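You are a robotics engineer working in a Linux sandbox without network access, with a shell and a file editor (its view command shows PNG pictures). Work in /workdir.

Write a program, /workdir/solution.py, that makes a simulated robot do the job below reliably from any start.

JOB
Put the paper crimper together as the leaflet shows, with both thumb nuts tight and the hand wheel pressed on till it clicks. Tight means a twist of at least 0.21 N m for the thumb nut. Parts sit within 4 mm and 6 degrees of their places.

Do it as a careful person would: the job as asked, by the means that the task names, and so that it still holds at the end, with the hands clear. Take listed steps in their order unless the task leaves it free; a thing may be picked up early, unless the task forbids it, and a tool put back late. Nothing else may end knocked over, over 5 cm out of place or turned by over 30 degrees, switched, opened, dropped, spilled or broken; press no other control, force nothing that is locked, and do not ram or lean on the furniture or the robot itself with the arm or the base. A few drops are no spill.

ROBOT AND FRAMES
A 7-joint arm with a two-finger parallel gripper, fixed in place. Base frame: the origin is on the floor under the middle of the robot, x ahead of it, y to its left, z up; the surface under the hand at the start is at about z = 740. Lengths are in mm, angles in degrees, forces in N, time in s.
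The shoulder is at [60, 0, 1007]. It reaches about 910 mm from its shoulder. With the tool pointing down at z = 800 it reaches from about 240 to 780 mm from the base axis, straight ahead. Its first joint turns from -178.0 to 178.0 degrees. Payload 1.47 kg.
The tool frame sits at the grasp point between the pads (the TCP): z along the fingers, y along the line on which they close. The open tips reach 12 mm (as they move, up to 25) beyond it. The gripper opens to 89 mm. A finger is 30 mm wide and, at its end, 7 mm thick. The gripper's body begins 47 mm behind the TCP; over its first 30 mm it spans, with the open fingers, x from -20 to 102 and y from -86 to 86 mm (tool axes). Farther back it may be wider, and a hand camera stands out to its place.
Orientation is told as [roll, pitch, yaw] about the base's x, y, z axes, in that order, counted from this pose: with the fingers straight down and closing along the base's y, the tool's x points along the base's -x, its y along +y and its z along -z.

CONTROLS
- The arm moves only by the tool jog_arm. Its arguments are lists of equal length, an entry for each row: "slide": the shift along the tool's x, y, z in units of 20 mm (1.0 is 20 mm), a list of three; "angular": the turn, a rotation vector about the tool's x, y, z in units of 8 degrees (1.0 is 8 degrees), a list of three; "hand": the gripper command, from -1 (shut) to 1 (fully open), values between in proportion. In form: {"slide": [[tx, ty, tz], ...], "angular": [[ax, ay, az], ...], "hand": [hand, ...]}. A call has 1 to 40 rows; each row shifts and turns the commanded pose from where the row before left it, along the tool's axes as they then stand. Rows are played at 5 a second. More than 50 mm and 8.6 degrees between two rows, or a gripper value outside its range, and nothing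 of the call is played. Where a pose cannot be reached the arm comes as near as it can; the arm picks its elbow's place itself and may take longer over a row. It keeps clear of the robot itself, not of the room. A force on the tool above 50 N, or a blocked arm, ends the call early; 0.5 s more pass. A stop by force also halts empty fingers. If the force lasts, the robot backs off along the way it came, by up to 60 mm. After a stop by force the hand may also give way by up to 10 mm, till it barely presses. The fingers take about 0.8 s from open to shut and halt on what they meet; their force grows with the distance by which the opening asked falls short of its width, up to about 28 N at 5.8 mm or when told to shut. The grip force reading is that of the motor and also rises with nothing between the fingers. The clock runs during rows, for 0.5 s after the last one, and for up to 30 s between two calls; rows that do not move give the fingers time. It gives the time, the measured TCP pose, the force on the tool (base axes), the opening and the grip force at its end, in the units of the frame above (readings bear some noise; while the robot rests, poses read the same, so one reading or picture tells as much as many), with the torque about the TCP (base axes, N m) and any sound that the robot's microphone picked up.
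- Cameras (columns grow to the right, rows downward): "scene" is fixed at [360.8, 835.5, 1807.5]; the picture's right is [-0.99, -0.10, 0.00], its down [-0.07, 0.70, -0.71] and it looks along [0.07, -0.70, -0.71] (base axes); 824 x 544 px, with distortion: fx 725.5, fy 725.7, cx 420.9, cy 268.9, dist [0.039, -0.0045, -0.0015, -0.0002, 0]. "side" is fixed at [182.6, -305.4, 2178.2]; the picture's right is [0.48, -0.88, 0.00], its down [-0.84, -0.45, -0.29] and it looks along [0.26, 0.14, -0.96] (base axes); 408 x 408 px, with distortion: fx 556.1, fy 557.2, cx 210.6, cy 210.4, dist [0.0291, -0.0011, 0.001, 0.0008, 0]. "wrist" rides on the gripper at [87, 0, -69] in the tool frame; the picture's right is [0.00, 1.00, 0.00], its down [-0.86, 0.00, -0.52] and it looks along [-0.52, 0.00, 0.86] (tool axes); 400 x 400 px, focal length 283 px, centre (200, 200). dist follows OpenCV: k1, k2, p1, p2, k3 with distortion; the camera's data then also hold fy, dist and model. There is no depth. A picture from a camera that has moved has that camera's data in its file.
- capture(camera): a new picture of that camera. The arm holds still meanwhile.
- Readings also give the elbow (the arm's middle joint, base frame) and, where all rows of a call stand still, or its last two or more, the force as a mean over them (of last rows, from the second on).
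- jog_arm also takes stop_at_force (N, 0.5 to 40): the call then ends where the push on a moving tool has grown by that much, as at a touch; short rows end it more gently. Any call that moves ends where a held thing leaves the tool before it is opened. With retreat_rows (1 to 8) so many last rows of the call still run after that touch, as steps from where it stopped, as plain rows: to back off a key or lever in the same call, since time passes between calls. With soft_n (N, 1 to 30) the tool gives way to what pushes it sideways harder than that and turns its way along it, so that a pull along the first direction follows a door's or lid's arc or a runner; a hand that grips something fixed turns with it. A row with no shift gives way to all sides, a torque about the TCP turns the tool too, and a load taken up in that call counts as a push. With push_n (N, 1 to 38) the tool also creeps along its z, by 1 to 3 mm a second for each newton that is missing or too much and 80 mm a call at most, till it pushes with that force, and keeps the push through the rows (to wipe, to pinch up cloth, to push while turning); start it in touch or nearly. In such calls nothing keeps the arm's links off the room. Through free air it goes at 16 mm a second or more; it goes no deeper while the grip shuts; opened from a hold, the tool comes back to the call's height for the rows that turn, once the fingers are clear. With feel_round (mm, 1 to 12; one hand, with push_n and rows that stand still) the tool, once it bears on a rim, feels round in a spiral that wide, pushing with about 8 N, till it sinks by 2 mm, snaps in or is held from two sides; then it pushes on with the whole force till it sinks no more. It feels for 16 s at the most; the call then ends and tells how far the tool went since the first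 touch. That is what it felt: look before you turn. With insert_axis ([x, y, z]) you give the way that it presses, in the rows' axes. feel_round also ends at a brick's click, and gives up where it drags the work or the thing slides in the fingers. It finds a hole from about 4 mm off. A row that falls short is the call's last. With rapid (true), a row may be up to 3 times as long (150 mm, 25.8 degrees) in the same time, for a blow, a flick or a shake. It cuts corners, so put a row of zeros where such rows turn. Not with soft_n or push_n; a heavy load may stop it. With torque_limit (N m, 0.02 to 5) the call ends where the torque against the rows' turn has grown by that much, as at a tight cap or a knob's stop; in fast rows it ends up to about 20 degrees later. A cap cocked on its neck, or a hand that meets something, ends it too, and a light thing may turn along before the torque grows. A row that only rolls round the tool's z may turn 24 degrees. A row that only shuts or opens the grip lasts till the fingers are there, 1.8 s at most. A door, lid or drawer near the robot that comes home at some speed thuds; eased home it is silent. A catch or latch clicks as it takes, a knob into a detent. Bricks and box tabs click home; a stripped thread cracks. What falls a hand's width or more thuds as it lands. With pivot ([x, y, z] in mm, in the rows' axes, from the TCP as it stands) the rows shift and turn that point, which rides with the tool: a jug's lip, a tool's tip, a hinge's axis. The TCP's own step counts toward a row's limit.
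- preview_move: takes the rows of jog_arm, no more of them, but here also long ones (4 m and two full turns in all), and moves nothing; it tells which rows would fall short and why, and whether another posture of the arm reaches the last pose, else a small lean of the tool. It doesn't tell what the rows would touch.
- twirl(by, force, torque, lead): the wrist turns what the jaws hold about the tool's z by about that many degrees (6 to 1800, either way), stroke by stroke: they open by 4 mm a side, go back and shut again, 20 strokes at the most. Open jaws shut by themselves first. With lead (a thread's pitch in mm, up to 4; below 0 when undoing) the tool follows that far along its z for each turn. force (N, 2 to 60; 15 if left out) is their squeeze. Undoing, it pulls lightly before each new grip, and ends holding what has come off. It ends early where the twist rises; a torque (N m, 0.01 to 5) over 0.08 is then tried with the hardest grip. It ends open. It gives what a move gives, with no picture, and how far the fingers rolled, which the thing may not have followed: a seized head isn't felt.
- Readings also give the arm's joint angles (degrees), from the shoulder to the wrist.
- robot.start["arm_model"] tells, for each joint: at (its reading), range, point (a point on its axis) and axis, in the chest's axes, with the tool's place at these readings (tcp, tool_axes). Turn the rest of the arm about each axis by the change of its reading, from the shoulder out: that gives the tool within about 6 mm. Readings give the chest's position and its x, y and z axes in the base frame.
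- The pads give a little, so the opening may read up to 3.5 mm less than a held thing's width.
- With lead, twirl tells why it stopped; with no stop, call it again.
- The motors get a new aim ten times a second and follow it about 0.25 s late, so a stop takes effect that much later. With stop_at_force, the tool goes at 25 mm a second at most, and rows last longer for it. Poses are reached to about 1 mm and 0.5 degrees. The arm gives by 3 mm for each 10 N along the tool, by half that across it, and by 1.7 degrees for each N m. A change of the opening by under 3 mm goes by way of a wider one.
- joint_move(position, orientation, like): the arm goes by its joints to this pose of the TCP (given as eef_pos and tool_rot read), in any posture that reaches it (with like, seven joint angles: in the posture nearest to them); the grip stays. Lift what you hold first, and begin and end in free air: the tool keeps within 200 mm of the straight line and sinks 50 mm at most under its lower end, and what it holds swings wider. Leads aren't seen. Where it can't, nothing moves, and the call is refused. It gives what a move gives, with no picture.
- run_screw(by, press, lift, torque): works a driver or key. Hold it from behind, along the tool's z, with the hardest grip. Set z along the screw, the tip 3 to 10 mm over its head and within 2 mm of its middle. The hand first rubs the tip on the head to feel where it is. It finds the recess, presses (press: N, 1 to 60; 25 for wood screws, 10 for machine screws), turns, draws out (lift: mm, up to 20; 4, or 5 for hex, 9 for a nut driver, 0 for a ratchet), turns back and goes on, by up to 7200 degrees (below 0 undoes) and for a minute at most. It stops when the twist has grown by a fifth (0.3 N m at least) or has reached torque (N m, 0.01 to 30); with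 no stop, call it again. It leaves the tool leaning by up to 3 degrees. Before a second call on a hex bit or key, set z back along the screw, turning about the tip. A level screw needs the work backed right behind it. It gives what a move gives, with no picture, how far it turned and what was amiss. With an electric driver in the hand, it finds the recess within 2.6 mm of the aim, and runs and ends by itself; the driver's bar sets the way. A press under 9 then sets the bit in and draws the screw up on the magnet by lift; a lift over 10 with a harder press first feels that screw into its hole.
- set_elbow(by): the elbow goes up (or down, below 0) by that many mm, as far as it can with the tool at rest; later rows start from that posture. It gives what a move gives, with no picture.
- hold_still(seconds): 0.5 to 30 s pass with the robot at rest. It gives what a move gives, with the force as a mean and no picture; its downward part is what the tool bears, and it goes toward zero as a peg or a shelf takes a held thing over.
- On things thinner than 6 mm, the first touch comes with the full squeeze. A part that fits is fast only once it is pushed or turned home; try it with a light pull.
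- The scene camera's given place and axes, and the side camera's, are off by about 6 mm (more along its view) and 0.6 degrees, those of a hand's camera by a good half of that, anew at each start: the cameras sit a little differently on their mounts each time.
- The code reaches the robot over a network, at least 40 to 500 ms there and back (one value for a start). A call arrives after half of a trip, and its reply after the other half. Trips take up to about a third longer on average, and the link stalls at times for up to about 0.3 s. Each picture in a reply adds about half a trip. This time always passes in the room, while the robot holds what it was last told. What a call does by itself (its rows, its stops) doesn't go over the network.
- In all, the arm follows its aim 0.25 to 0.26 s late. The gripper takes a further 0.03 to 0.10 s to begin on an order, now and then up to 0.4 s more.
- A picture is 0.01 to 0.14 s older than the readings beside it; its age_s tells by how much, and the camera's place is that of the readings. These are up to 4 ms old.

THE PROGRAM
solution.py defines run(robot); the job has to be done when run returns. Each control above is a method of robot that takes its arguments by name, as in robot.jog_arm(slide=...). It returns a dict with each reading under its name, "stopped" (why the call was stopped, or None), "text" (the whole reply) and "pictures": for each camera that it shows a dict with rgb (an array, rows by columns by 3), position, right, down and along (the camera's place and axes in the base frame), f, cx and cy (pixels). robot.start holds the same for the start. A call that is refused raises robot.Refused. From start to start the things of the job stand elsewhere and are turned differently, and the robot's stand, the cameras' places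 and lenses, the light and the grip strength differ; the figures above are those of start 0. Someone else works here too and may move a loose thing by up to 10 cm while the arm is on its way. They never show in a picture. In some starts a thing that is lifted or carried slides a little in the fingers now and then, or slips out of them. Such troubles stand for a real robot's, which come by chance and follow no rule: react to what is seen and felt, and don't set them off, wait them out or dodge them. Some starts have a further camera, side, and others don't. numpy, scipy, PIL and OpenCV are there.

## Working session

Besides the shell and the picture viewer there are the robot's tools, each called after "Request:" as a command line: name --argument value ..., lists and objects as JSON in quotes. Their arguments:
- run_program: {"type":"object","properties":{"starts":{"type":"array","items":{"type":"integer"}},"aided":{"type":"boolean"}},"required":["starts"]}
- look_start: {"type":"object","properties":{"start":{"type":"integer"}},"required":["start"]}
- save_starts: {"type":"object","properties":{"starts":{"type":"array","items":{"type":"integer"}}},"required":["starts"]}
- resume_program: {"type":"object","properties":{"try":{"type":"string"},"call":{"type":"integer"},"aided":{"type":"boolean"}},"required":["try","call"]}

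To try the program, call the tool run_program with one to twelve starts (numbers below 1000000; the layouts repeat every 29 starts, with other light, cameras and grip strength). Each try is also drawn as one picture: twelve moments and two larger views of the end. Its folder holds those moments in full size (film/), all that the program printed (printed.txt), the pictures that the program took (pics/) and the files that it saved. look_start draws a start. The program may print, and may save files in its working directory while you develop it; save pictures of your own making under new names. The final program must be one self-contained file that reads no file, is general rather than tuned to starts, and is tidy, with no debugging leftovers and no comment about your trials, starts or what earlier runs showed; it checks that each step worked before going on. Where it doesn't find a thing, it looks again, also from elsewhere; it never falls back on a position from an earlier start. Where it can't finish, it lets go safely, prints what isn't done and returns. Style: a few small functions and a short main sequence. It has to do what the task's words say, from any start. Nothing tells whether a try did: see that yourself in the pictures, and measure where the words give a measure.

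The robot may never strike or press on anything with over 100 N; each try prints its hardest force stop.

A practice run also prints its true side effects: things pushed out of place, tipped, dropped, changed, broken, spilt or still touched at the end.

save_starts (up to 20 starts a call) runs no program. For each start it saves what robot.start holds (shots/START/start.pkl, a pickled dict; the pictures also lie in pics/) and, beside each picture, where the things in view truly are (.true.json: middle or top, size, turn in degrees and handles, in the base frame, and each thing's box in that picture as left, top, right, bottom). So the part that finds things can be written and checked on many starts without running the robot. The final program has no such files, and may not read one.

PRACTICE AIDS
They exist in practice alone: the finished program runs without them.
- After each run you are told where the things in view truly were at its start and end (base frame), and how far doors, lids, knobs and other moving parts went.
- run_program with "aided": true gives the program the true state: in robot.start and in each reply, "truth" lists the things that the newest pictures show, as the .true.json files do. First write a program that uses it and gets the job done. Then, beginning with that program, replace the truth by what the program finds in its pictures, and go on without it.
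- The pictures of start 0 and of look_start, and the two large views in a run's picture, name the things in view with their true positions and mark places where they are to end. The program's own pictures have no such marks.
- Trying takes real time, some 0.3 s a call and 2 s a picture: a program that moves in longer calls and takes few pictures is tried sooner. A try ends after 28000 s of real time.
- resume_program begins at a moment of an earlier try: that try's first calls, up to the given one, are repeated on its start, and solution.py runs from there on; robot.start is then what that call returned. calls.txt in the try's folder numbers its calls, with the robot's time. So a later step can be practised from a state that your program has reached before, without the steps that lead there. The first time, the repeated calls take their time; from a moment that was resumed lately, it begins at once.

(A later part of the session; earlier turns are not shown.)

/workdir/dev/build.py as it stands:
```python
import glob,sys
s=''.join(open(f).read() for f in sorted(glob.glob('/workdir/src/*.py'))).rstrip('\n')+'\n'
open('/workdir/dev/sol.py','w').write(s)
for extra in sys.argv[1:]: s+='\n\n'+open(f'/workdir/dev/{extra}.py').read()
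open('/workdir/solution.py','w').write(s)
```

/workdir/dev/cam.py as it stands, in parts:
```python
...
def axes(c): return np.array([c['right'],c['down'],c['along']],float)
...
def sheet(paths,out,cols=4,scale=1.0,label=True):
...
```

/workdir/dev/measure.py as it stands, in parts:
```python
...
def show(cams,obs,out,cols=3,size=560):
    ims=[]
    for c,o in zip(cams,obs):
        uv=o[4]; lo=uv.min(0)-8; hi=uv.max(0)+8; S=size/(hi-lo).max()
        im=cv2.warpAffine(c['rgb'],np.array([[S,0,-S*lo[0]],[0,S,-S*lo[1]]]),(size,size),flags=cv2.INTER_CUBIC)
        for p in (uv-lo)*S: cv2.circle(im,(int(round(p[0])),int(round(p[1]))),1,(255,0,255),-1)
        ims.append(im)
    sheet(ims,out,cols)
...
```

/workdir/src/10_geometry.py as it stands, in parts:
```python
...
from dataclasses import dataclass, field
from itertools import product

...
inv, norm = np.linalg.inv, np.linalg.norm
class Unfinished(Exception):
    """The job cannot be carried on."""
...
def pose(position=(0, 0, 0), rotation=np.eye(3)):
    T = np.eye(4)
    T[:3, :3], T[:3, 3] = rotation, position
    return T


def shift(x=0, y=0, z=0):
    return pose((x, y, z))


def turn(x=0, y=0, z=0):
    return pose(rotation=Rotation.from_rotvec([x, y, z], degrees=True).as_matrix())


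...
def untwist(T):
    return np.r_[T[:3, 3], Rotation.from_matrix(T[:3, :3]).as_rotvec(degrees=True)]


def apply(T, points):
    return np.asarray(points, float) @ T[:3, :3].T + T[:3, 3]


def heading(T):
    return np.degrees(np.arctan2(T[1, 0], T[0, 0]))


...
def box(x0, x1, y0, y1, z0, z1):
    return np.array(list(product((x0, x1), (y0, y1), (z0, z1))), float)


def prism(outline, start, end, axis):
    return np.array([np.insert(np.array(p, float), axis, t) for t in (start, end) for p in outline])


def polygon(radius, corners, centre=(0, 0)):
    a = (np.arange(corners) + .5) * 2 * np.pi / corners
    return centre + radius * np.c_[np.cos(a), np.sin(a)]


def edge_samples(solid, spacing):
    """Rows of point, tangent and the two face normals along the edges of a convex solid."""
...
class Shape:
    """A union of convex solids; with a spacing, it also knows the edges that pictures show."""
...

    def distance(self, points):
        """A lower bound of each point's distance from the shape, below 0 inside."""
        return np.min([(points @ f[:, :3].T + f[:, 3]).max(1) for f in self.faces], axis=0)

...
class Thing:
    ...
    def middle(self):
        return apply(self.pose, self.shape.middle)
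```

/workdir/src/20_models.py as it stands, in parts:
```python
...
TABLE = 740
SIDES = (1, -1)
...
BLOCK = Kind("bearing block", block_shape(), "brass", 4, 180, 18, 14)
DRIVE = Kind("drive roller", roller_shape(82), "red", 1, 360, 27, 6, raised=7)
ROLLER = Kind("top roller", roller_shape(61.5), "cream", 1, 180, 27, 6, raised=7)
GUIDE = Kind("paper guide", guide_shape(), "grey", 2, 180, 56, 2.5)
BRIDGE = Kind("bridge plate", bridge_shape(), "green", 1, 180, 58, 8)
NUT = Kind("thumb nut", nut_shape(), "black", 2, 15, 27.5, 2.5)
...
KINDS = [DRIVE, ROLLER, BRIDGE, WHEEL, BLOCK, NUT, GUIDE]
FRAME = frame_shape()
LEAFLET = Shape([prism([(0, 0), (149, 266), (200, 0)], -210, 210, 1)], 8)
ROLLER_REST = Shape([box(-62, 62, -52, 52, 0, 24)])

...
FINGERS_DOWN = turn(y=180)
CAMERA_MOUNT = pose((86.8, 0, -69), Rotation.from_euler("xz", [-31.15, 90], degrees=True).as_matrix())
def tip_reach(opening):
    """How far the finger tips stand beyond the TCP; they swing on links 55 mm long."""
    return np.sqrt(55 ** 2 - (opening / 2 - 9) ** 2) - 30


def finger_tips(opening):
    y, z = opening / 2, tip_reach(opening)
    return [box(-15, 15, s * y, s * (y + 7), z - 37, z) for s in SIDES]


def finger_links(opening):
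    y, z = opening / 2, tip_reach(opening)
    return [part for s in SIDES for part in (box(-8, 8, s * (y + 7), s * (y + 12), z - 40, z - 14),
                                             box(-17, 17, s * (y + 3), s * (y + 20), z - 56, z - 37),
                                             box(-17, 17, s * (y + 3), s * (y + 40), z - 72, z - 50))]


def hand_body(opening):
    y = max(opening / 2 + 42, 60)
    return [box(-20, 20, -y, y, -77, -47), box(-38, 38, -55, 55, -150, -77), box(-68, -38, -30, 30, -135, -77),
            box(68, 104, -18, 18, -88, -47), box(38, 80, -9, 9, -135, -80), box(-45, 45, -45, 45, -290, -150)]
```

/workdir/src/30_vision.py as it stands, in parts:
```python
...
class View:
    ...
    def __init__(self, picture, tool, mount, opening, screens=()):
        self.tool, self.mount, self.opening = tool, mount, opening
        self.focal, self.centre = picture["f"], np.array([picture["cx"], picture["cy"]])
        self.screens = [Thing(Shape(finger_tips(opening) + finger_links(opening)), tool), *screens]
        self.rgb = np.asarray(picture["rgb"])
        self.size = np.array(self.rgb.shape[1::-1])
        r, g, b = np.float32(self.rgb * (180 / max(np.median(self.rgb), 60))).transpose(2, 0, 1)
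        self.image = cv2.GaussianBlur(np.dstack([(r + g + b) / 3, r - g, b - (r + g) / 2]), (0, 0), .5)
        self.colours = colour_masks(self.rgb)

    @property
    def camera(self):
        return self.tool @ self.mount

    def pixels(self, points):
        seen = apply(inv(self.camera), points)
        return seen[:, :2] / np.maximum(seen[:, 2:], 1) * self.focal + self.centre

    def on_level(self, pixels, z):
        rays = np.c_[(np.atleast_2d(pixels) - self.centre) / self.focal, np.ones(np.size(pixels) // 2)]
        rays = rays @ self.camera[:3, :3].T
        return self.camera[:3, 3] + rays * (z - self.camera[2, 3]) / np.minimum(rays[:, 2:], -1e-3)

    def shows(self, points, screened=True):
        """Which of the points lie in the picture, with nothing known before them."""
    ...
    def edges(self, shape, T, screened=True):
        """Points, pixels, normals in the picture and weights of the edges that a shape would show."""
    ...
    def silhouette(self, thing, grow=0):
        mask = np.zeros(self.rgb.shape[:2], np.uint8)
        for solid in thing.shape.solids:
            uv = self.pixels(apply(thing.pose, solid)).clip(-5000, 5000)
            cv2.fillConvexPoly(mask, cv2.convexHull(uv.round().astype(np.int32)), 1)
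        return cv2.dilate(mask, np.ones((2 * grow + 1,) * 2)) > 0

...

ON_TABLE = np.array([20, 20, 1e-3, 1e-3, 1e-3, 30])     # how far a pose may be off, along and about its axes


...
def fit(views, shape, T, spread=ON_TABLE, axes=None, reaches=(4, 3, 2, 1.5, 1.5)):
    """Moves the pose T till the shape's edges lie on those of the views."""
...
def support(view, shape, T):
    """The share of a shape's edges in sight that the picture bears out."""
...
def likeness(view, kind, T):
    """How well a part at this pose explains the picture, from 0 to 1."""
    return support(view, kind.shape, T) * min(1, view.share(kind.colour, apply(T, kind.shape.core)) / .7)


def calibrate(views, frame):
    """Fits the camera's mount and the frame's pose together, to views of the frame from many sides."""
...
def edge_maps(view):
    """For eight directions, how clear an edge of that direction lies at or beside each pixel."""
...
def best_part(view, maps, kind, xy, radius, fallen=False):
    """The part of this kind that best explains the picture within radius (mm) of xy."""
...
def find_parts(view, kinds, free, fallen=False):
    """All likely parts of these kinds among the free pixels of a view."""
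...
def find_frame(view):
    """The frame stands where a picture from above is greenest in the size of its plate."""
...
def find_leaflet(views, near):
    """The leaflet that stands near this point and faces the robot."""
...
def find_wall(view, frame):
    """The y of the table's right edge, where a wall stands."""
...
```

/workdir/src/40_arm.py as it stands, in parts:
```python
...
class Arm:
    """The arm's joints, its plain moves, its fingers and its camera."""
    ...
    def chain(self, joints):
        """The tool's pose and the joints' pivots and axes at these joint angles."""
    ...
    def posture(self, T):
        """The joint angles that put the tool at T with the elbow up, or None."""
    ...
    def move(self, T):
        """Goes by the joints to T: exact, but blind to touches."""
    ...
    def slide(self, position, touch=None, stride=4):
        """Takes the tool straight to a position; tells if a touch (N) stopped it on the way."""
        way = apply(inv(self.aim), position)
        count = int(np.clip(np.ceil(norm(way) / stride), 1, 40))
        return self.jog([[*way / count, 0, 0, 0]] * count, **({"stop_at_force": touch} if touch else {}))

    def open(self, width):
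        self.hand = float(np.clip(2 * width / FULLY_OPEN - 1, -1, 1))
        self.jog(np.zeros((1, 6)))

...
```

```bash
cd /workdir; python - <<'E'
s=open('src/10_geometry.py').read()
s=s.replace('from itertools import product','from functools import cache, cached_property\nfrom itertools import pairwise, product')
s=s.replace('''    def distance(self, points):''','''    @cached_property
    def skeleton(self):
        """The corners, and points along the edges."""
        spacing = max(5, norm(self.high - self.low) / 60)
        return np.vstack([self.corners, *(row[0] for s in self.solids for row in edge_samples(s, spacing))])

    def distance(self, points):''')
s+='''def gap(a, b, enough=30):
    """About the distance between two things, as long as it is less than enough."""
    least = enough
    for one, other in ((a, b), (b, a)):
        points = apply(inv(one.pose) @ other.pose, other.shape.skeleton)
        points = points[np.all(np.abs(points - one.shape.middle) < one.shape.high - one.shape.middle + enough, axis=1)]
        least = one.shape.distance(points).min(initial=least) if len(points) else least
    return least


'''
open('src/10_geometry.py','w').write(s)
s=open('src/20_models.py').read()
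s=s.replace('[(0, 0), (149, 266), (200, 0)]','[(2, 0), (0, 4), (146, 266), (200, 0)]')
s=s.replace('ROLLER_REST = Shape([box(-62, 62, -52, 52, 0, 24)])','''ROLLER_REST = Shape([box(-58, 58, -48, 48, 0, 5)] + [box(s * 42, s * 54, -52, 52, 0, 24) for s in SIDES])
WALL = Shape([box(0, 1200, -100, 0, 0, 900)])''')
s=s.replace('''def finger_tips(opening):
    y, z = opening / 2, tip_reach(opening)
    return [box(-15, 15, s * y, s * (y + 7), z - 37, z) for s in SIDES]


def finger_links(opening):
    y, z = opening / 2, tip_reach(opening)
    return [part for s in SIDES for part in (box(-8, 8, s * (y + 7), s * (y + 12), z - 40, z - 14),
                                             box(-17, 17, s * (y + 3), s * (y + 20), z - 56, z - 37),
                                             box(-17, 17, s * (y + 3), s * (y + 40), z - 72, z - 50))]


def hand_body(opening):
    y = max(opening / 2 + 42, 60)
    return [box(-20, 20, -y, y, -77, -47), box(-38, 38, -55, 55, -150, -77), box(-68, -38, -30, 30, -135, -77),
            box(68, 104, -18, 18, -88, -47), box(38, 80, -9, 9, -135, -80), box(-45, 45, -45, 45, -290, -150)]
''','''@cache
def finger_shape(opening):
    y, z = opening / 2, tip_reach(opening)
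    return Shape([part for s in SIDES for part in (box(-15, 15, s * y, s * (y + 7), z - 37, z),
                                                   box(-8, 8, s * (y + 7), s * (y + 12), z - 40, z - 14),
                                                   box(-17, 17, s * (y + 3), s * (y + 20), z - 56, z - 37),
                                                   box(-17, 17, s * (y + 3), s * (y + 40), z - 72, z - 50))])


@cache
def hand_shape(opening):
    y = max(opening / 2 + 42, 60)
    body = [box(-20, 20, -y, y, -77, -47), box(-38, 38, -55, 55, -150, -77), box(-68, -38, -30, 30, -135, -77),
            prism(polygon(46, 12), -290, -150, 2)]
    camera = [box(68, 104, -18, 18, -88, -47), box(38, 80, -9, 9, -135, -80)]
    return Shape(finger_shape(opening).solids + body + camera)
''')
open('src/20_models.py','w').write(s)
s=open('src/30_vision.py').read()
s=s.replace('Thing(Shape(finger_tips(opening) + finger_links(opening)), tool)','Thing(finger_shape(round(opening)), tool)')
open('src/30_vision.py','w').write(s)
E
cat > src/50_bench.py <<'E'
# ---------------------------------------------------------------- the bench

HOLD = turn(x=180)      # fingers down, the camera toward +x
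LIFT = 55               # the hand comes and goes this far over a part, clear of whatever else lies about
SURE = .6               # likeness from which a part counts as seen


def looking_down(x, y, height=430):
    return shift(x, y, TABLE + height) @ HOLD @ turn(z=90) @ inv(CAMERA_MOUNT)


class Bench:
    """What is known to be on the table, and the arm's ways round it."""

    def __init__(self, robot):
        self.arm = Arm(robot)
        self.frame = self.wall = self.held = None      # the held part's pose is told in the tool's axes
        self.fixed, self.loose, self.fitted = [], [], []

    @property
    def things(self):
        return self.fixed + self.loose + self.fitted

    def in_hand(self, tool):
        return [Thing(self.held.shape, tool @ self.held.pose)] if self.held else []

    def look(self):
        return self.arm.look(self.fixed + self.fitted)

    def clearance(self, joints, opening, without=None, laden=True):
        """How far the forearm, the hand and what it holds stay from the things."""
        tool, pivots, _ = self.arm.chain(joints)
        movers = [Thing(hand_shape(round(opening)), tool)] + (self.in_hand(tool) if laden else [])
        forearm = np.linspace(pivots[3], pivots[5], 6)
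        return min([gap(mover, thing) for mover in movers for thing in self.things if thing is not without]
                   + [t.shape.distance(apply(inv(t.pose), forearm)).min() - 58 for t in self.fixed] + [30])

    def room(self, tool, opening, without=None, laden=True):
        """The least clearance on the way down to this pose, or -99 if it is out of reach."""
        postures = [self.arm.posture(shift(z=z) @ tool) for z in (0, LIFT)]
        if any(joints is None for joints in postures) or abs(postures[0][6] - postures[1][6]) > 90:
            return -99
        return min(self.clearance(joints, opening, without, laden) for joints in np.linspace(*postures, 3))

    def headroom(self, joints):
        """Like the clearance, but keeping high over the table too."""
        tool = self.arm.chain(joints)[0]
        movers = [Thing(hand_shape(round(self.arm.opening)), tool)] + self.in_hand(tool)
        lowest = min(apply(mover.pose, mover.shape.corners)[:, 2].min() for mover in movers)
        return min(self.clearance(joints, self.arm.opening), lowest - TABLE - 38)

    def is_clear(self, postures):
        margin = min(12, self.headroom(postures[0]) - 2, self.headroom(postures[-1]) - 2)
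        for a, b in pairwise(postures):
            count = int(np.abs((b - a) * [1, 1, 1, 1, .5, .6, .25]).max() / 1.5) + 3
            if any(self.headroom(joints) < margin for joints in np.linspace(a, b, count)[1:-1]):
                return False
        return True

    def travel(self, goal):
        """Takes the tool to the goal by the lowest route that is clear."""
        start = self.arm.tool
        for rise, inward in product((0, 30, 60, 100, 150, 210), (0, .4)):
            level = max(start[2, 3], goal[2, 3]) + rise
            raised = [pose(np.r_[-inward * T[:2, 3] / norm(T[:2, 3]), 1] * (level - T[2, 3])) @ T for T in (start, goal)]
            for over in ([], raised[:1], raised[1:], raised) if rise == 0 else (raised[:1], raised[1:], raised):
                postures = [self.arm.posture(T) for T in (*over, goal)]
                if all(joints is not None for joints in postures) and self.is_clear([self.arm.joints, *postures]):
                    for T in (*over, goal):
                        self.arm.move(T)
                    return
        raise Unfinished("the arm has no clear way")

    def look_from(self, tool):
        self.travel(tool)
        return self.look()

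    def explore(self):
        """Finds the frame, the leaflets and the wall, learns how the camera sits, and finds the parts."""
        for y in (0, 150, -150):
            frame = find_frame(view := self.look_from(looking_down(605, y)))
            if frame is not None and support(view, FRAME, frame) > .25:
                break
        else:
            raise Unfinished("the frame is not to be seen")
        high = [self.look_from(looking_down(605, frame[1, 3] + y)) for y in (240, 60, -120, -290)]
        close = [self.look_from(frame @ turn(z=yaw) @ shift(10, 0, 165) @ HOLD) for yaw in (-90, 0, 90)]
        self.arm.mount, self.frame = calibrate([view] + high + close, frame)
        if min(support(view, FRAME, self.frame) for view in close) < .45:
            raise Unfinished("the frame does not look as it should")
        self.wall = find_wall(high[-1], self.frame)
        leaflet = find_leaflet(high, self.frame[:3, 3] + (165, 0, 0))
        other = find_leaflet(high[:2], leaflet[:3, 3] + (0, 570, 0))
        self.fixed = [Thing(FRAME, self.frame), Thing(WALL, shift(0, self.wall, TABLE)), Thing(LEAFLET, leaflet)]
        self.fixed += [Thing(LEAFLET, other)] if support(high[0], LEAFLET, other) > .4 else []
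        for view in high:
            view.screens += self.fixed
            self.note_parts(view)
        self.survey()

    def missing(self):
        """The kinds of which not every part is accounted for."""
        known = [thing.kind for thing in self.loose + self.fitted + [self.held] if thing]
        return [kind for kind in KINDS if known.count(kind) < kind.count]

    def note_parts(self, view, fallen=False):
        """Adds the missing parts that a view shows."""
        v, u = np.indices(view.rgb.shape[:2])
        x, y, _ = view.on_level(np.c_[u.ravel(), v.ravel()], TABLE).T.reshape(3, *u.shape)
        free = (x > 260) & (x < 1000) & (y > self.wall)
        for thing in view.screens + self.loose:
            free &= ~view.silhouette(thing, 2)
        for part in sorted(find_parts(view, self.missing(), free, fallen), key=lambda part: -part.score):
            if part.score > SURE and part.kind in self.missing() and all(gap(part, t) > -2 for t in self.loose):
                self.loose.append(part)

    def survey(self):
        """Looks over the table from one place after another till no part is missing."""
        for x, y in product((720, 490), (-290, -60, 170)):
            if self.missing():
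                self.note_parts(self.look_from(looking_down(x, self.frame[1, 3] + y, 380)))

    def recheck(self, part):
        """Looks at a part from close by and corrects its pose; forgets it if it is not there."""
        view = self.look()
        seen = best_part(view, edge_maps(view), part.kind, part.middle[:2], 10)
        if seen and seen.score > SURE - .1:
            twins = [seen.pose @ turn(z=yaw) for yaw in range(0, 360, part.kind.symmetry)]
            part.pose = min(twins, key=lambda T: norm(untwist(inv(part.pose) @ T)[3:]))
            return True
        self.loose.remove(part)
        self.note_parts(view)
        return False

    def still_held(self):
        """Looks how the part sits in the fingers now; forgets it if it is gone."""
        view, part = self.arm.look(), self.held
        T = fit([view], part.shape, view.tool @ part.pose, IN_FINGERS, view.tool)
        part.pose, part.score = inv(view.tool) @ T, likeness(view, part.kind, T)
        return part.score > .4


E
cat > src/60_work.py <<'E'
# ---------------------------------------------------------------- taking parts up

@dataclass
class Grip:
    pose: np.ndarray    # of the tool, in the part's axes
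    width: float
    cost: float = 0


@dataclass
class Step:
    kind: Kind
    seat: np.ndarray    # the part's pose in the frame's axes
    entry: float        # how far short of its seat the part first meets a narrow fit
    offset: float = 0   # where it is held along its x, so that the hand clears the frame


def fitting_grips(step):
    """The grips from straight above with which a part can be fitted."""
    kind = step.kind
    grip = shift(step.offset, 0, kind.tip + tip_reach(kind.width)) @ HOLD
    return [Grip(turn(z=yaw) @ grip, kind.width) for yaw in range(0, 360, 30 if kind is NUT else 180)]


def choose_grip(bench, part, grips):
    """The grip that leaves the hand most room at the least cost, or None."""
    def merit(grip):
        tool = part.pose @ grip.pose
        room = bench.room(tool, grip.width + SPARE, part)
        return min(room, 15) - grip.cost - abs(heading(tool)) / 60 if room > 2 else -999

    best = max(grips, key=merit)
    return best if merit(best) > -999 else None


def take(bench, part, grip):
    """Grips a part and lifts it; tells whether that worked."""
    arm, expected = bench.arm, part.pose
    arm.open(grip.width + SPARE)
    bench.travel(shift(z=LIFT) @ part.pose @ grip.pose)
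    if not bench.recheck(part) or norm(untwist(inv(expected) @ part.pose)) > 10:
        return False
    tool = part.pose @ grip.pose
    arm.move(shift(z=LIFT - 15) @ tool)
    bench.loose.remove(part)
    if not arm.slide(tool[:3, 3] + (0, 0, 1.5), touch=5):
        arm.move(tool)
        arm.open(0)
        if abs(arm.opening - grip.width) < 5:
            bench.held = Thing(part.shape, inv(grip.pose), part.kind)
        else:
            arm.open(grip.width + SPARE)
    arm.slide(tool[:3, 3] + (0, 0, LIFT), stride=14)
    return bench.held is not None


def fetch(bench, step):
    """Ends with the step's part in the hand."""
    for _ in range(8):
        parts = [part for part in bench.loose if part.kind is step.kind]
        if not parts:
            bench.survey()
            continue
        part = min(parts, key=lambda part: norm(part.middle[:2]))
        grip = choose_grip(bench, part, fitting_grips(step))
        if not grip:
            raise Unfinished("no grip")
        if take(bench, part, grip):
            return
    raise Unfinished(f"no {step.kind.name} could be picked up")


# ---------------------------------------------------------------- fitting parts

def nearest_twin(bench, step):
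    """The seat, turned as the part's symmetry allows so that the wrist turns least."""
    seats = [bench.frame @ step.seat @ turn(z=yaw) for yaw in range(0, 360, step.kind.symmetry)]
    return min(seats, key=lambda seat: abs(heading(seat @ inv(bench.held.pose))))


def lower(bench, step):
    arm = bench.arm
    seat = nearest_twin(bench, step)
    hover = TABLE + 120 - seat[2, 3]
    bench.travel(shift(z=hover) @ seat @ inv(bench.held.pose))
    bench.still_held()
    goal = seat @ inv(bench.held.pose)
    arm.move(shift(z=step.entry + 8) @ goal)
    arm.move(shift(z=step.entry + 2) @ goal)
    bench.still_held()
    arm.move(shift(z=step.entry - 3) @ goal)
    arm.slide(goal[:3, 3] - (0, 0, 1.5), touch=6)
    return seat, hover, goal


def put_in(bench, step):
    arm = bench.arm
    seat, hover, goal = lower(bench, step)
    arm.open(step.kind.width + 9)
    bench.held = None
    arm.slide(goal[:3, 3] + (0, 0, max(hover - 25, LIFT)), stride=10)
    view = bench.look()
    T = fit([view], step.kind.shape, seat, np.array([2, 2, 2, 2, 2, 2.]))
    likeness(view, step.kind, T)
    bench.fitted.append(Thing(step.kind.shape, seat, step.kind))


STEPS = [Step(BLOCK, shift(0, 50, 18), 69, 5), Step(BLOCK, shift(0, -50, 18), 69, -5),
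         Step(DRIVE, shift(z=26.6) @ turn(z=90), 19),
         Step(BLOCK, shift(0, 50, 46), 41), Step(BLOCK, shift(0, -50, 46), 41),
         Step(ROLLER, shift(z=54.6) @ turn(z=90), 19),
         Step(GUIDE, shift(43, 0, 44), 9, 5), Step(GUIDE, shift(-43, 0, 44), 9, -5),
         Step(BRIDGE, shift(z=75) @ turn(z=90), 20)]


def run(robot):
    bench = Bench(robot)
    bench.explore()
    for step in STEPS:
        fetch(bench, step)
        put_in(bench, step)
E
python - <<'E'
s=open('/workdir/src/30_vision.py').read()
s=s.replace('''ON_TABLE = np.array([20, 20, 1e-3, 1e-3, 1e-3, 30])     # how far a pose may be off, along and about its axes
''','''# How far a pose may be off, along and about its axes.
ON_TABLE = np.array([20, 20, 1e-3, 1e-3, 1e-3, 30])
IN_FINGERS = np.array([3, .5, 3, .1, 5, .1])
''')
open('/workdir/src/30_vision.py','w').write(s)
s=open('/workdir/src/50_bench.py').read()
s=s.replace('''SURE = .6 ''','''SPARE = 14              # the fingers open this much wider than a part
SURE = .6 ''')
open('/workdir/src/50_bench.py','w').write(s)
s=open('/workdir/src/40_arm.py').read()
s=s.replace('''    @property
    def opening(self):''','''    @property
    def joints(self):
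        return np.array(self.reading["joint angles"])

    @property
    def opening(self):''')
open('/workdir/src/40_arm.py','w').write(s)
E
cat > dev/harness.py <<'E'
# ======== dev harness
import time as _time, pickle as _pickle, traceback as _tb
np.set_printoptions(suppress=True, precision=2, linewidth=220, legacy='1.25')
_LOG, _N, _BENCH, _VIEWS = [], [0], [], []
def log(*a):
    with open('log.txt', 'a') as f: print(*a, file=f)
def _p(T):
    e = Rotation.from_matrix(T[:3, :3]).as_euler('xyz', degrees=True); return np.r_[T[:3, 3], e].round(1)
class _Robot:
    def __init__(s, r): s.r = r; s.start = r.start; s.Refused = r.Refused
    def __getattr__(s, name):
        def call(**kw):
            out = getattr(s.r, name)(**kw); _N[0] += 1
            if name == 'capture': log(f'#{_N[0]} capture'); return out
            if name == 'jog_arm':
                d = f"{len(kw['slide'])}x{(np.sum(kw['slide'], 0) * 20).round(1)} w{(kw['hand'][-1] + 1) * 44.45:.0f} " + str({k: v for k, v in kw.items() if k not in ('slide', 'angular', 'hand')} or '')
            elif name == 'joint_move': d = f"err {(np.array(out['eef_pos']) - kw['position']).round(1)}"
            else: d = str(kw)
            known = ('time', 'eef_pos', 'tool_rot', 'force', 'wrist_torque', 'gripper_width', 'grip_force', 'joint angles', 'elbow', 'chest')
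            extra = [l for l in out['text'].split('\n') if l and not l.startswith(known)]
            log(f"#{_N[0]} t{out['time']:.0f} {name[:5]} {d} -> {out['eef_pos']} {out['tool_rot']} F{out['force']} w{out['gripper_width']}", *extra, '' if name != 'twirl' else out['wrist_torque'])
            return out
        return call
def _wrap(owner, name, show):
    f = getattr(owner, name) if not isinstance(owner, dict) else owner[name]
    def g(*a, **k):
        t = _time.process_time(); r = f(*a, **k)
        s = show(r, *a, **k)
        if s is not None: log(f'   {name} [{_time.process_time() - t:.1f}s]', s)
        return r
    if isinstance(owner, dict): owner[name] = g
    else: setattr(owner, name, g)
def _keep(v, *a, **k):
    b = _BENCH[0]
    _VIEWS.append(dict(n=_N[0], tool=v.tool, mount=v.mount, opening=v.opening, frame=b.frame, f=v.focal,
                       held=b.held and (b.held.kind.name, b.held.pose), fitted=[(t.kind.name, t.pose) for t in b.fitted], loose=[(t.kind and t.kind.name, t.pose) for t in b.loose]))
_wrap(Bench, '__init__', lambda r, b, *a: _BENCH.append(b))
_wrap(Arm, 'look', _keep)
_wrap(Bench, 'explore', lambda r, b: f'mount {untwist(inv(CAMERA_MOUNT) @ b.arm.mount)} frame {_p(b.frame)} wall {b.wall:.0f} leaflets {[_p(t.pose)[[0,1,5]] for t in b.fixed[2:]]}')
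_wrap(Bench, 'note_parts', lambda r, b, *a, **k: ' '.join(f'{t.kind.name.split()[-1]}{t.middle[:2].round().astype(int)}{t.score:.2f}' for t in b.loose if t.kind) + f' MISSING {[k.name for k in b.missing()]}')
_wrap(Bench, 'recheck', lambda r, b, p: f'{r} {p.kind.name} {_p(p.pose)}')
_wrap(Bench, 'still_held', lambda r, b: f'{r} ' + (f'{b.held.kind.name} {untwist(b.held.pose @ HOLD)} {b.held.score:.2f}' if b.held else ''))
_wrap(Bench, 'travel', lambda r, *a: '')
_G = globals()
_wrap(_G, 'choose_grip', lambda r, b, p, g: f'{p.kind.name} {_p(p.pose)} -> {r and (_p(p.pose @ r.pose @ FINGERS_DOWN), round(b.room(p.pose @ r.pose, r.width + SPARE, p), 1))}')
_wrap(_G, 'fetch', lambda r, b, s: f'===== {s.kind.name}')
_run = run
def run(robot):
    try: _run(_Robot(robot))
    except Exception as e:
        log(_tb.format_exc()); print('ERR', repr(e)[:200])
    _pickle.dump(_VIEWS, open('views.pkl', 'wb'))
E
cat > dev/h1.py <<'E'
def _seated(r, b, step):
    v = b.look(); v.screens = [s for s in v.screens if s is not b.fitted[-1]]
    T = fit([v], step.kind.shape, b.fitted[-1].pose, np.array([2, 2, 2, 2, 2, 2.]))
    return f'{untwist(inv(b.fitted[-1].pose) @ T)} {likeness(v, step.kind, T):.2f}'
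_wrap(_G, 'put_in', _seated)
E
python dev/build.py harness h1; python -c "exec(open('/workdir/solution.py').read())"
```

```text
(no output)
```

Request:
run_program --starts '[3]'

```text
start 3: the program ran to its end; ended at 233 s after 204 calls; force stops 0; side effects: none; picture: runs/008_start3/film.png
truly, at the start (base frame, mm): bearing block middle [496.0, 74.0, 754.0], turned 129.0 degrees; bearing block middle [700.0, -42.0, 754.0], turned 101.0 degrees; bearing block middle [733.0, -115.0, 754.0], turned 9.0 degrees; bearing block middle [731.0, 143.0, 754.0], turned -51.0 degrees; drive roller middle [553.0, 35.0, 761.0], turned -180.0 degrees; top roller middle [617.0, 45.0, 761.0], turned -180.0 degrees; paper guide middle [646.0, -378.0, 748.0], turned -92.0 degrees; paper guide middle [468.0, -478.0, 748.0], turned 97.0 degrees; bridge plate middle [468.0, -139.0, 750.0], turned -5.0 degrees; thumb nut middle [682.0, -279.0, 747.0], turned -13.0 degrees; thumb nut middle [640.0, -57.0, 747.0], turned -139.0 degrees; hand wheel middle [581.0, -304.0, 758.0], turned 70.0 degrees
truly, at the end (base frame, mm): bearing block middle [618.0, -110.0, 772.0], turned -90.0 degrees; bearing block middle [618.0, -210.0, 772.0], turned 90.0 degrees; bearing block middle [618.0, -110.0, 800.0], turned 91.0 degrees; bearing block middle [619.0, -210.0, 800.0], turned 90.0 degrees; drive roller middle [618.0, -169.0, 780.0], turned 180.0 degrees; top roller middle [619.0, -160.0, 808.0], turned -180.0 degrees; paper guide middle [576.0, -160.0, 792.0], turned -90.0 degrees; paper guide middle [661.0, -160.0, 792.0], turned 90.0 degrees; bridge plate middle [619.0, -159.0, 825.0], turned 90.0 degrees; thumb nut middle [682.0, -279.0, 747.0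], turned -13.0 degrees; thumb nut middle [640.0, -57.0, 747.0], turned -139.0 degrees; hand wheel middle [581.0, -304.0, 758.0], turned 70.0 degrees; roller rest middle [584.0, 45.0, 751.0], turned -90.0 degrees; leaflet middle [878.0, -177.0, 873.0], turned -89.0 degrees; teal straw middle [614.0, 211.0, 745.0], turned -90.0 degrees; blue straw middle [567.0, 215.0, 745.0], turned -91.0 degrees
```

```bash
cd /workdir; grep -v "capture\|travel" runs/008_start3/log.txt | sed -n '8,50p' | cut -c1-210; echo ...; grep "still_held\|put_in\|=====" runs/008_start3/log.txt | cut -c1-200; tail -22 runs/008_start3/log.txt | cut -c1-200
```

```text
#15 t18 joint err [ 0.1 -0.1 -0.3] -> [616.7, -147.4, 904.7] [0.0, 0.0, -90.1] F[0.2, -0.6, 0.0] w88.8 
   note_parts [2.3s] block[700 -42]0.88 roller[617  46]0.84 block[ 733 -115]0.82 block[731 143]0.80 block[496  74]0.79 nut[640 -57]0.76 roller[553  36]0.69 MISSING ['bridge plate', 'hand wheel', 'thumb nut', 'p
   note_parts [1.2s] block[700 -42]0.88 roller[617  46]0.84 block[ 733 -115]0.82 block[731 143]0.80 block[496  74]0.79 nut[640 -57]0.76 roller[553  36]0.69 plate[ 468 -139]0.88 wheel[ 581 -304]0.75 nut[ 682 -27
   note_parts [0.8s] block[700 -42]0.88 roller[617  46]0.84 block[ 733 -115]0.82 block[731 143]0.80 block[496  74]0.79 nut[640 -57]0.76 roller[553  36]0.69 plate[ 468 -139]0.88 wheel[ 581 -304]0.75 nut[ 682 -27
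   note_parts [0.7s] block[700 -42]0.88 roller[617  46]0.84 block[ 733 -115]0.82 block[731 143]0.80 block[496  74]0.79 nut[640 -57]0.76 roller[553  36]0.69 plate[ 468 -139]0.88 wheel[ 581 -304]0.75 nut[ 682 -27
   explore [10.0s] mount [ 1.41  1.78 -1.8   0.32  0.02 -0.31] frame [ 618.  -159.5  740.     0.    -0.    -0. ] wall -592 leaflets [array([ 783. , -177.3,    0.7]), array([771. , 391. ,   0.2])]
   choose_grip [0.1s] bearing block [495.9  74.4 740.    0.    0.   39.5] -> (array([492. ,  71.2, 779. ,   0. ,   0. ,  39.5]), 16.1)
#17 t29 jog_a 1x[0. 0. 0.] w32  -> [616.8, -147.4, 904.9] [0.0, 0.0, -90.2] F[0.6, -0.5, -1.2] w31.8 mean force: [-0.15, -0.24, 0.17] joints allow a turn about the tool's z of: [310.0, -80.0] 
#18 t35 joint err [ 0.2  0.1 -0.3] -> [492.2, 71.3, 833.7] [-0.1, 0.1, 39.6] F[0.1, 0.2, 0.1] w31.8 
   recheck [0.2s] True bearing block [496.1  74.8 740.    0.   -0.   39.3]
#20 t36 joint err [0.3 0.1 0. ] -> [492.5, 71.7, 819.0] [-0.1, 0.1, 39.6] F[0.8, 0.5, 0.4] w31.8 
#21 t39 jog_a 10x[ 0.  -0.  38.5] w32 {'stop_at_force': 5} -> [492.1, 72.2, 780.4] [-0.1, 0.1, 39.1] F[0.7, 0.0, -0.3] w31.8 joints allow a turn about the tool's z of: [30.0, -360.0] 
#22 t39 joint err [0.  0.5 0.5] -> [492.2, 72.1, 779.5] [-0.1, 0.1, 39.1] F[0.3, -0.7, 0.5] w31.8 
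#23 t41 jog_a 1x[0. 0. 0.] w0  -> [492.6, 71.5, 779.7] [-0.1, 0.0, 39.1] F[-0.2, 0.9, 1.0] w18.3 mean force: [-0.13, 0.6, 0.23] joints allow a turn about the tool's z of: [30.0, -360.0] 
#24 t42 jog_a 4x[ -0.   0. -55.] w0  -> [491.9, 71.8, 834.6] [-0.1, 0.1, 39.1] F[-0.7, -0.6, -0.8] w18.3 joints allow a turn about the tool's z of: [20.0, -330.0] 
   fetch [0.5s] ===== bearing block
#25 t43 joint err [-0.1 -0.6  0.4] -> [491.8, 71.2, 899.4] [-0.1, 0.1, 39.1] F[0.5, -0.9, -0.8] w18.3 
#26 t47 joint err [ 0.2 -0.1 -0.7] -> [623.2, -109.6, 898.3] [0.1, -0.1, 179.9] F[-0.3, 0.5, -0.5] w18.3 
   still_held [0.0s] True bearing block [  -7.05    0.09   41.3     0.96   -0.   -180.  ] 0.72
#28 t48 joint err [-0.1 -0.1  0.4] -> [624.5, -109.5, 876.8] [0.1, 0.8, 179.8] F[-0.8, -0.8, -0.1] w18.3 
#29 t49 joint err [ 0.2  0.4 -0.4] -> [624.8, -109.0, 870.0] [0.1, 0.8, 179.9] F[-0.8, -0.2, -0.2] w18.3 
   still_held [0.1s] True bearing block [  -6.91    0.13   41.17    0.99    0.   -179.99] 0.70
#31 t50 joint err [ 0.   0.1 -0.1] -> [624.6, -109.3, 865.3] [0.1, 0.8, 179.9] F[0.7, 0.6, -0.3] w18.3 
#32 t51 jog_a 17x[-0.7  0.  67.5] w0 {'stop_at_force': 6} -> [624.2, -109.2, 864.8] [0.1, 0.7, 179.9] F[-0.8, -0.3, -0.4] w18.3 joints allow a turn about the tool's z of: [220.0, -200.0] stopped in row 3: the f
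#33 t52 jog_a 1x[0. 0. 0.] w27  -> [624.3, -109.2, 864.9] [0.1, 0.7, 179.9] F[-0.1, 0.5, -0.7] w27.0 mean force: [-0.15, -0.13, -0.11] joints allow a turn about the tool's z of: [220.0, -200.0] 
#34 t53 jog_a 2x[  0.5   0.3 -11.6] w27  -> [624.8, -109.5, 876.4] [0.1, 0.7, 179.9] F[-0.7, -0.6, 0.3] w27.0 joints allow a turn about the tool's z of: [220.0, -200.0] 
   put_in [0.5s] [ 0.23  0.35  0.61 -0.06 -0.45  0.75] 0.00
   choose_grip [0.1s] bearing block [700.4 -41.8 740.   -0.   -0.   11.4] -> (array([ 695.5,  -42.7,  779. ,    0. ,    0. , -168.6]), 14.4)
#37 t54 jog_a 1x[0. 0. 0.] w32  -> [624.9, -109.6, 876.3] [0.1, 0.7, 179.9] F[-0.1, 0.1, -0.3] w31.8 mean force: [0.21, 0.15, -0.18] joints allow a turn about the tool's z of: [220.0, -200.0] 
#38 t56 joint err [-0.   0.3 -0.1] -> [695.5, -42.4, 876.2] [-0.1, 0.2, -168.8] F[-1.3, 0.4, 0.6] w31.8 
#39 t57 joint err [-0.3 -0.7 -0.3] -> [695.2, -43.4, 833.7] [-0.1, 0.0, -168.8] F[-1.0, 0.3, 0.7] w31.8 
   recheck [0.3s] True bearing block [700.2 -41.9 740.    0.    0.   11.4]
#41 t58 joint err [ 0.2  0.4 -0.3] -> [695.5, -42.5, 818.7] [-0.1, 0.1, -168.7] F[1.0, 1.2, -0.2] w31.8 
#42 t60 jog_a 10x[ 0.   0.  38.5] w32 {'stop_at_force': 5} -> [695.3, -42.4, 780.1] [-0.1, 0.1, -168.7] F[-0.1, -0.6, -0.7] w31.8 joints allow a turn about the tool's z of: [210.0, -180.0] 
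#43 t61 joint err [-0.4 -0.2 -0.4] -> [694.9, -43.1, 778.6] [-0.1, 0.0, -168.7] F[-0.3, 0.6, -0.1] w31.8 
#44 t62 jog_a 1x[0. 0. 0.] w0  -> [694.9, -43.1, 778.6] [-0.1, 0.0, -168.7] F[-0.9, 0.3, -0.3] w18.4 mean force: [0.01, 0.05, 0.04] joints allow a turn about the tool's z of: [210.0, -180.0] 
#45 t64 jog_a 4x[ -0.  -0. -55.] w0  -> [695.1, -42.9, 832.8] [-0.1, -0.1, -168.7] F[-0.2, -0.1, -1.4] w18.4 joints allow a turn about the tool's z of: [210.0, -180.0] 
   fetch [0.5s] ===== bearing block
#46 t65 joint err [-0.1  0.   0.4] -> [695.0, -42.9, 899.4] [-0.1, 0.1, -168.7] F[-0.7, 0.1, -0.2] w18.4 
#47 t67 joint err [ 0.1  1.4 -1.1] -> [613.0, -208.1, 897.9] [0.1, 0.1, 179.9] F[-0.1, -0.1, -0.6] w18.4 
   still_held [0.1s] True bearing block [ 3.89  0.01 39.32 -0.   -0.73 -0.  ] 0.77
#49 t68 joint err [-0.1 -0.1  0. ] -> [613.5, -209.6, 874.3] [-0.1, 0.6, 179.9] F[0.2, 0.1, -1.6] w18.4 
#50 t69 joint err [ 0.3 -0.2 -0.1] -> [613.9, -209.7, 868.2] [-0.1, 0.6, 179.9] F[0.8, 0.3, -0.4] w18.4 
...
   fetch [0.5s] ===== bearing block
   still_held [0.0s] True bearing block [  -7.05    0.09   41.3     0.96   -0.   -180.  ] 0.72
   still_held [0.1s] True bearing block [  -6.91    0.13   41.17    0.99    0.   -179.99] 0.70
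   put_in [0.5s] [ 0.23  0.35  0.61 -0.06 -0.45  0.75] 0.00
   fetch [0.5s] ===== bearing block
   still_held [0.1s] True bearing block [ 3.89  0.01 39.32 -0.   -0.73 -0.  ] 0.77
   still_held [0.1s] True bearing block [ 5.08  0.07 38.5  -0.01  0.01 -0.01] 0.76
   put_in [0.4s] [ 0.5  -0.13  0.22  0.06  0.45  0.13] 0.00
   fetch [0.6s] ===== drive roller
   still_held [0.0s] True drive roller [ 0.54  0.01 29.56 -0.    1.01 -0.02] 0.65
   still_held [0.0s] True drive roller [ 0.4  -0.01 29.9  -0.    0.62 -0.03] 0.66
   put_in [0.5s] [ 1.58 -0.15 -0.14  0.07 -1.19 -0.21] 0.78
   fetch [0.5s] ===== bearing block
   still_held [0.1s] True bearing block [  -1.18    0.03   39.55    1.13   -0.   -179.99] 0.74
   still_held [0.1s] True bearing block [  -1.33    0.09   39.62    1.36   -0.   -179.99] 0.73
   put_in [0.5s] [-0.34 -0.07  0.59 -0.07  0.7   0.28] 0.88
   fetch [0.6s] ===== bearing block
   still_held [0.1s] True bearing block [  -1.26    0.07   40.39    1.14   -0.   -179.99] 0.74
   still_held [0.1s] True bearing block [  -0.24    0.04   39.68    0.29   -0.   -179.99] 0.72
   put_in [0.6s] [-0.26  0.62 -0.09  0.4  -0.37 -0.16] 0.89
   fetch [0.4s] ===== top roller
   still_held [0.0s] True top roller [ 0.36 -0.07 29.51  0.    1.62 -0.04] 0.69
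   still_held [0.0s] True top roller [ 0.33 -0.08 29.25  0.    1.56 -0.05] 0.67
   put_in [0.4s] [ 1.96 -0.53  2.44  0.01 -1.34  0.07] 0.78
   fetch [0.5s] ===== paper guide
   still_held [0.0s] True paper guide [-5.51  0.05 23.74 -0.01  0.13 -0.01] 0.83
   still_held [0.0s] True paper guide [-5.71  0.03 23.79 -0.02 -0.3  -0.01] 0.86
   put_in [0.5s] [0.2  0.25 0.15 0.27 0.68 0.27] 0.86
   fetch [0.5s] ===== paper guide
   still_held [0.0s] True paper guide [ 4.66 -0.01 24.77  0.01 -0.23 -0.02] 0.84
   still_held [0.0s] True paper guide [ 4.61 -0.01 24.84  0.02 -0.44 -0.03] 0.77
   put_in [0.6s] [ 0.07  0.06 -0.76  0.08 -0.14 -0.06] 0.91
   fetch [0.5s] ===== bridge plate
   still_held [0.0s] True bridge plate [-0.78  0.02 28.75  0.01 -0.21  0.02] 0.91
   still_held [0.0s] True bridge plate [-0.78  0.01 28.75  0.01 -0.22  0.03] 0.89
   put_in [0.5s] [ 0.32 -0.88 -0.31  0.29  0.05 -0.07] 0.88
#188 t215 joint err [ 0.8  0.3 -0.2] -> [468.6, -138.8, 809.0] [0.0, 0.2, 175.0] F[0.0, 0.8, -1.1] w72.6 
#189 t218 jog_a 10x[-0.   0.  38.5] w72 {'stop_at_force': 5} -> [468.7, -139.5, 770.4] [0.0, 0.2, 175.1] F[0.0, -0.2, 0.4] w72.6 joints allow a turn about the tool's z of: [230.0, -200.0] 
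#190 t218 joint err [ 0.4  0.1 -0. ] -> [468.2, -139.0, 769.2] [0.0, 0.2, 175.1] F[-1.0, 0.8, -0.1] w72.6 
#191 t220 jog_a 1x[0. 0. 0.] w0  -> [468.3, -139.0, 769.3] [0.0, 0.2, 175.0] F[-0.3, 0.4, -1.4] w58.2 mean force: [-0.03, 0.21, 0.14] joints allow a turn about the tool's z of: [230.0, -200.0] 
#192 t221 jog_a 4x[  0.  -0. -55.] w0  -> [468.4, -138.9, 824.3] [0.0, 0.2, 175.0] F[-0.6, -0.3, -1.6] w58.2 joints allow a turn about the tool's z of: [190.0, -160.0] 
   fetch [0.5s] ===== bridge plate
#193 t223 joint err [0.6 0.1 0.1] -> [469.0, -138.8, 889.3] [0.0, 0.2, 175.1] F[0.4, -0.2, -2.0] w58.2 
#194 t225 joint err [ 0.3 -0.1  0.3] -> [618.3, -159.6, 889.5] [0.2, 0.0, -90.2] F[0.5, -0.1, -2.1] w58.2 
   travel [0.2s] 
#195 capture
   still_held [0.0s] True bridge plate [-0.78  0.02 28.75  0.01 -0.21  0.02] 0.91
#196 t226 joint err [ 0.5 -0.7  0.5] -> [618.4, -159.5, 872.3] [0.1, 0.1, -90.2] F[0.2, -0.3, -1.5] w58.2 
#197 t227 joint err [ 0.5  0.3 -0.3] -> [618.4, -158.5, 865.5] [0.0, 0.1, -90.1] F[-0.3, 0.1, -1.7] w58.2 
#198 capture
   still_held [0.0s] True bridge plate [-0.78  0.01 28.75  0.01 -0.22  0.03] 0.89
#199 t228 joint err [0.4 0.2 0. ] -> [618.3, -158.6, 860.8] [0.0, 0.1, -90.1] F[-0.3, -1.1, -1.5] w58.2 
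#200 t230 jog_a 5x[-0.1 -0.  18.5] w0 {'stop_at_force': 6} -> [618.4, -158.9, 843.9] [0.0, 0.2, -90.1] F[-0.4, 0.3, -1.4] w58.2 joints allow a turn about the tool's z of: [310.0, -100.0] stopped in ro
#201 t231 jog_a 1x[0. 0. 0.] w67  -> [618.7, -158.9, 844.1] [0.0, 0.1, -90.1] F[0.9, -0.7, -0.1] w67.2 mean force: [-0.2, -0.14, -0.47] joints allow a turn about the tool's z of: [310.0, -100.0] 
#202 t233 jog_a 6x[  0.2  -0.5 -54.9] w67  -> [618.6, -159.4, 898.4] [0.0, 0.1, -90.1] F[-1.0, 1.0, -0.3] w67.2 joints allow a turn about the tool's z of: [310.0, -80.0] 
#203 capture
#204 capture
   put_in [0.5s] [ 0.32 -0.88 -0.31  0.29  0.05 -0.07] 0.88
```

```bash
cd /workdir; grep "stopped" runs/008_start3/log.txt | sed 's/joints allow[^]]*\]//' | cut -c1-330; cd dev; python - <<'E'
import cam,glob
f=sorted(glob.glob('../runs/008_start3/pics/*_wrist.png')); print([x.split('/')[-1][:3] for x in f])
cam.sheet([f'../runs/008_start3/pics/{n:03d}_wrist.png' for n in (19,27,30,35,48,51,195,198)],'../v/a.png',4,1.2)
E
```

```text
#32 t51 jog_a 17x[-0.7  0.  67.5] w0 {'stop_at_force': 6} -> [624.2, -109.2, 864.8] [0.1, 0.7, 179.9] F[-0.8, -0.3, -0.4] w18.3  stopped in row 3: the force on the tool changed by as much as was asked; the commanded pose now lies on the row's line, as far along as the tool got 
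#53 t71 jog_a 17x[-0.9  0.  67.5] w0 {'stop_at_force': 6} -> [613.2, -209.8, 861.2] [-0.1, 0.5, 179.9] F[-1.4, -1.0, 0.6] w18.4  stopped in row 3: the force on the tool changed by as much as was asked; the commanded pose now lies on the row's line, as far along as the tool got 
#96 t117 jog_a 10x[-0.5  0.  39.5] w0 {'stop_at_force': 6} -> [618.4, -109.5, 862.0] [-0.1, 0.5, -180.0] F[-1.7, 0.2, 1.5] w18.2  stopped in row 3: the force on the tool changed by as much as was asked; the commanded pose now lies on the row's line, as far along as the tool got 
#117 t142 jog_a 10x[-0.5  0.  39.5] w0 {'stop_at_force': 6} -> [617.8, -210.0, 861.7] [-0.2, 0.5, 179.9] F[-2.6, 0.2, -0.9] w18.5  stopped in row 3: the force on the tool changed by as much as was asked; the commanded pose now lies on the row's line, as far along as the tool got 
#138 t162 jog_a 5x[ 0.5 -0.  17.5] w0 {'stop_at_force': 6} -> [618.8, -159.3, 826.4] [0.1, -1.4, -90.0] F[0.0, 0.2, 0.2] w26.8  stopped in row 5: the force on the tool changed by as much as was asked; the commanded pose now lies on the row's line, as far along as the tool got 
#200 t230 jog_a 5x[-0.1 -0.  18.5] w0 {'stop_at_force': 6} -> [618.4, -158.9, 843.9] [0.0, 0.2, -90.1] F[-0.4, 0.3, -1.4] w58.2  stopped in row 5: the force on the tool changed by as much as was asked; the commanded pose now lies on the row's line, as far along as the tool got 
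['000', '002', '005', '007', '009', '011', '014', '016', '019', '024', '034', '037', '043', '044', '048', '058', '061', '067', '068', '074', '083', '087', '093', '094', '099', '109', '112', '117', '118', '123', '133', '136', '142', '143', '147', '157', '160', '165', '166', '171', '180', '183', '189', '190', '194', '203', '206', '212', '213', '216', '225', '228', '234', '235']Traceback (most recent call last):
  File "<stdin>", line 3, in <module>
  File "/workdir/dev/cam.py", line 29, in sheet
    ims=[np.array(Image.open(p).convert('RGB')) if isinstance(p,str) else p for p in paths]
                  ~~~~~~~~~~^^^
    fp = builtins.open(filename, "rb")
FileNotFoundError: [Errno 2] No such file or directory: '../runs/008_start3/pics/027_wrist.png'
```

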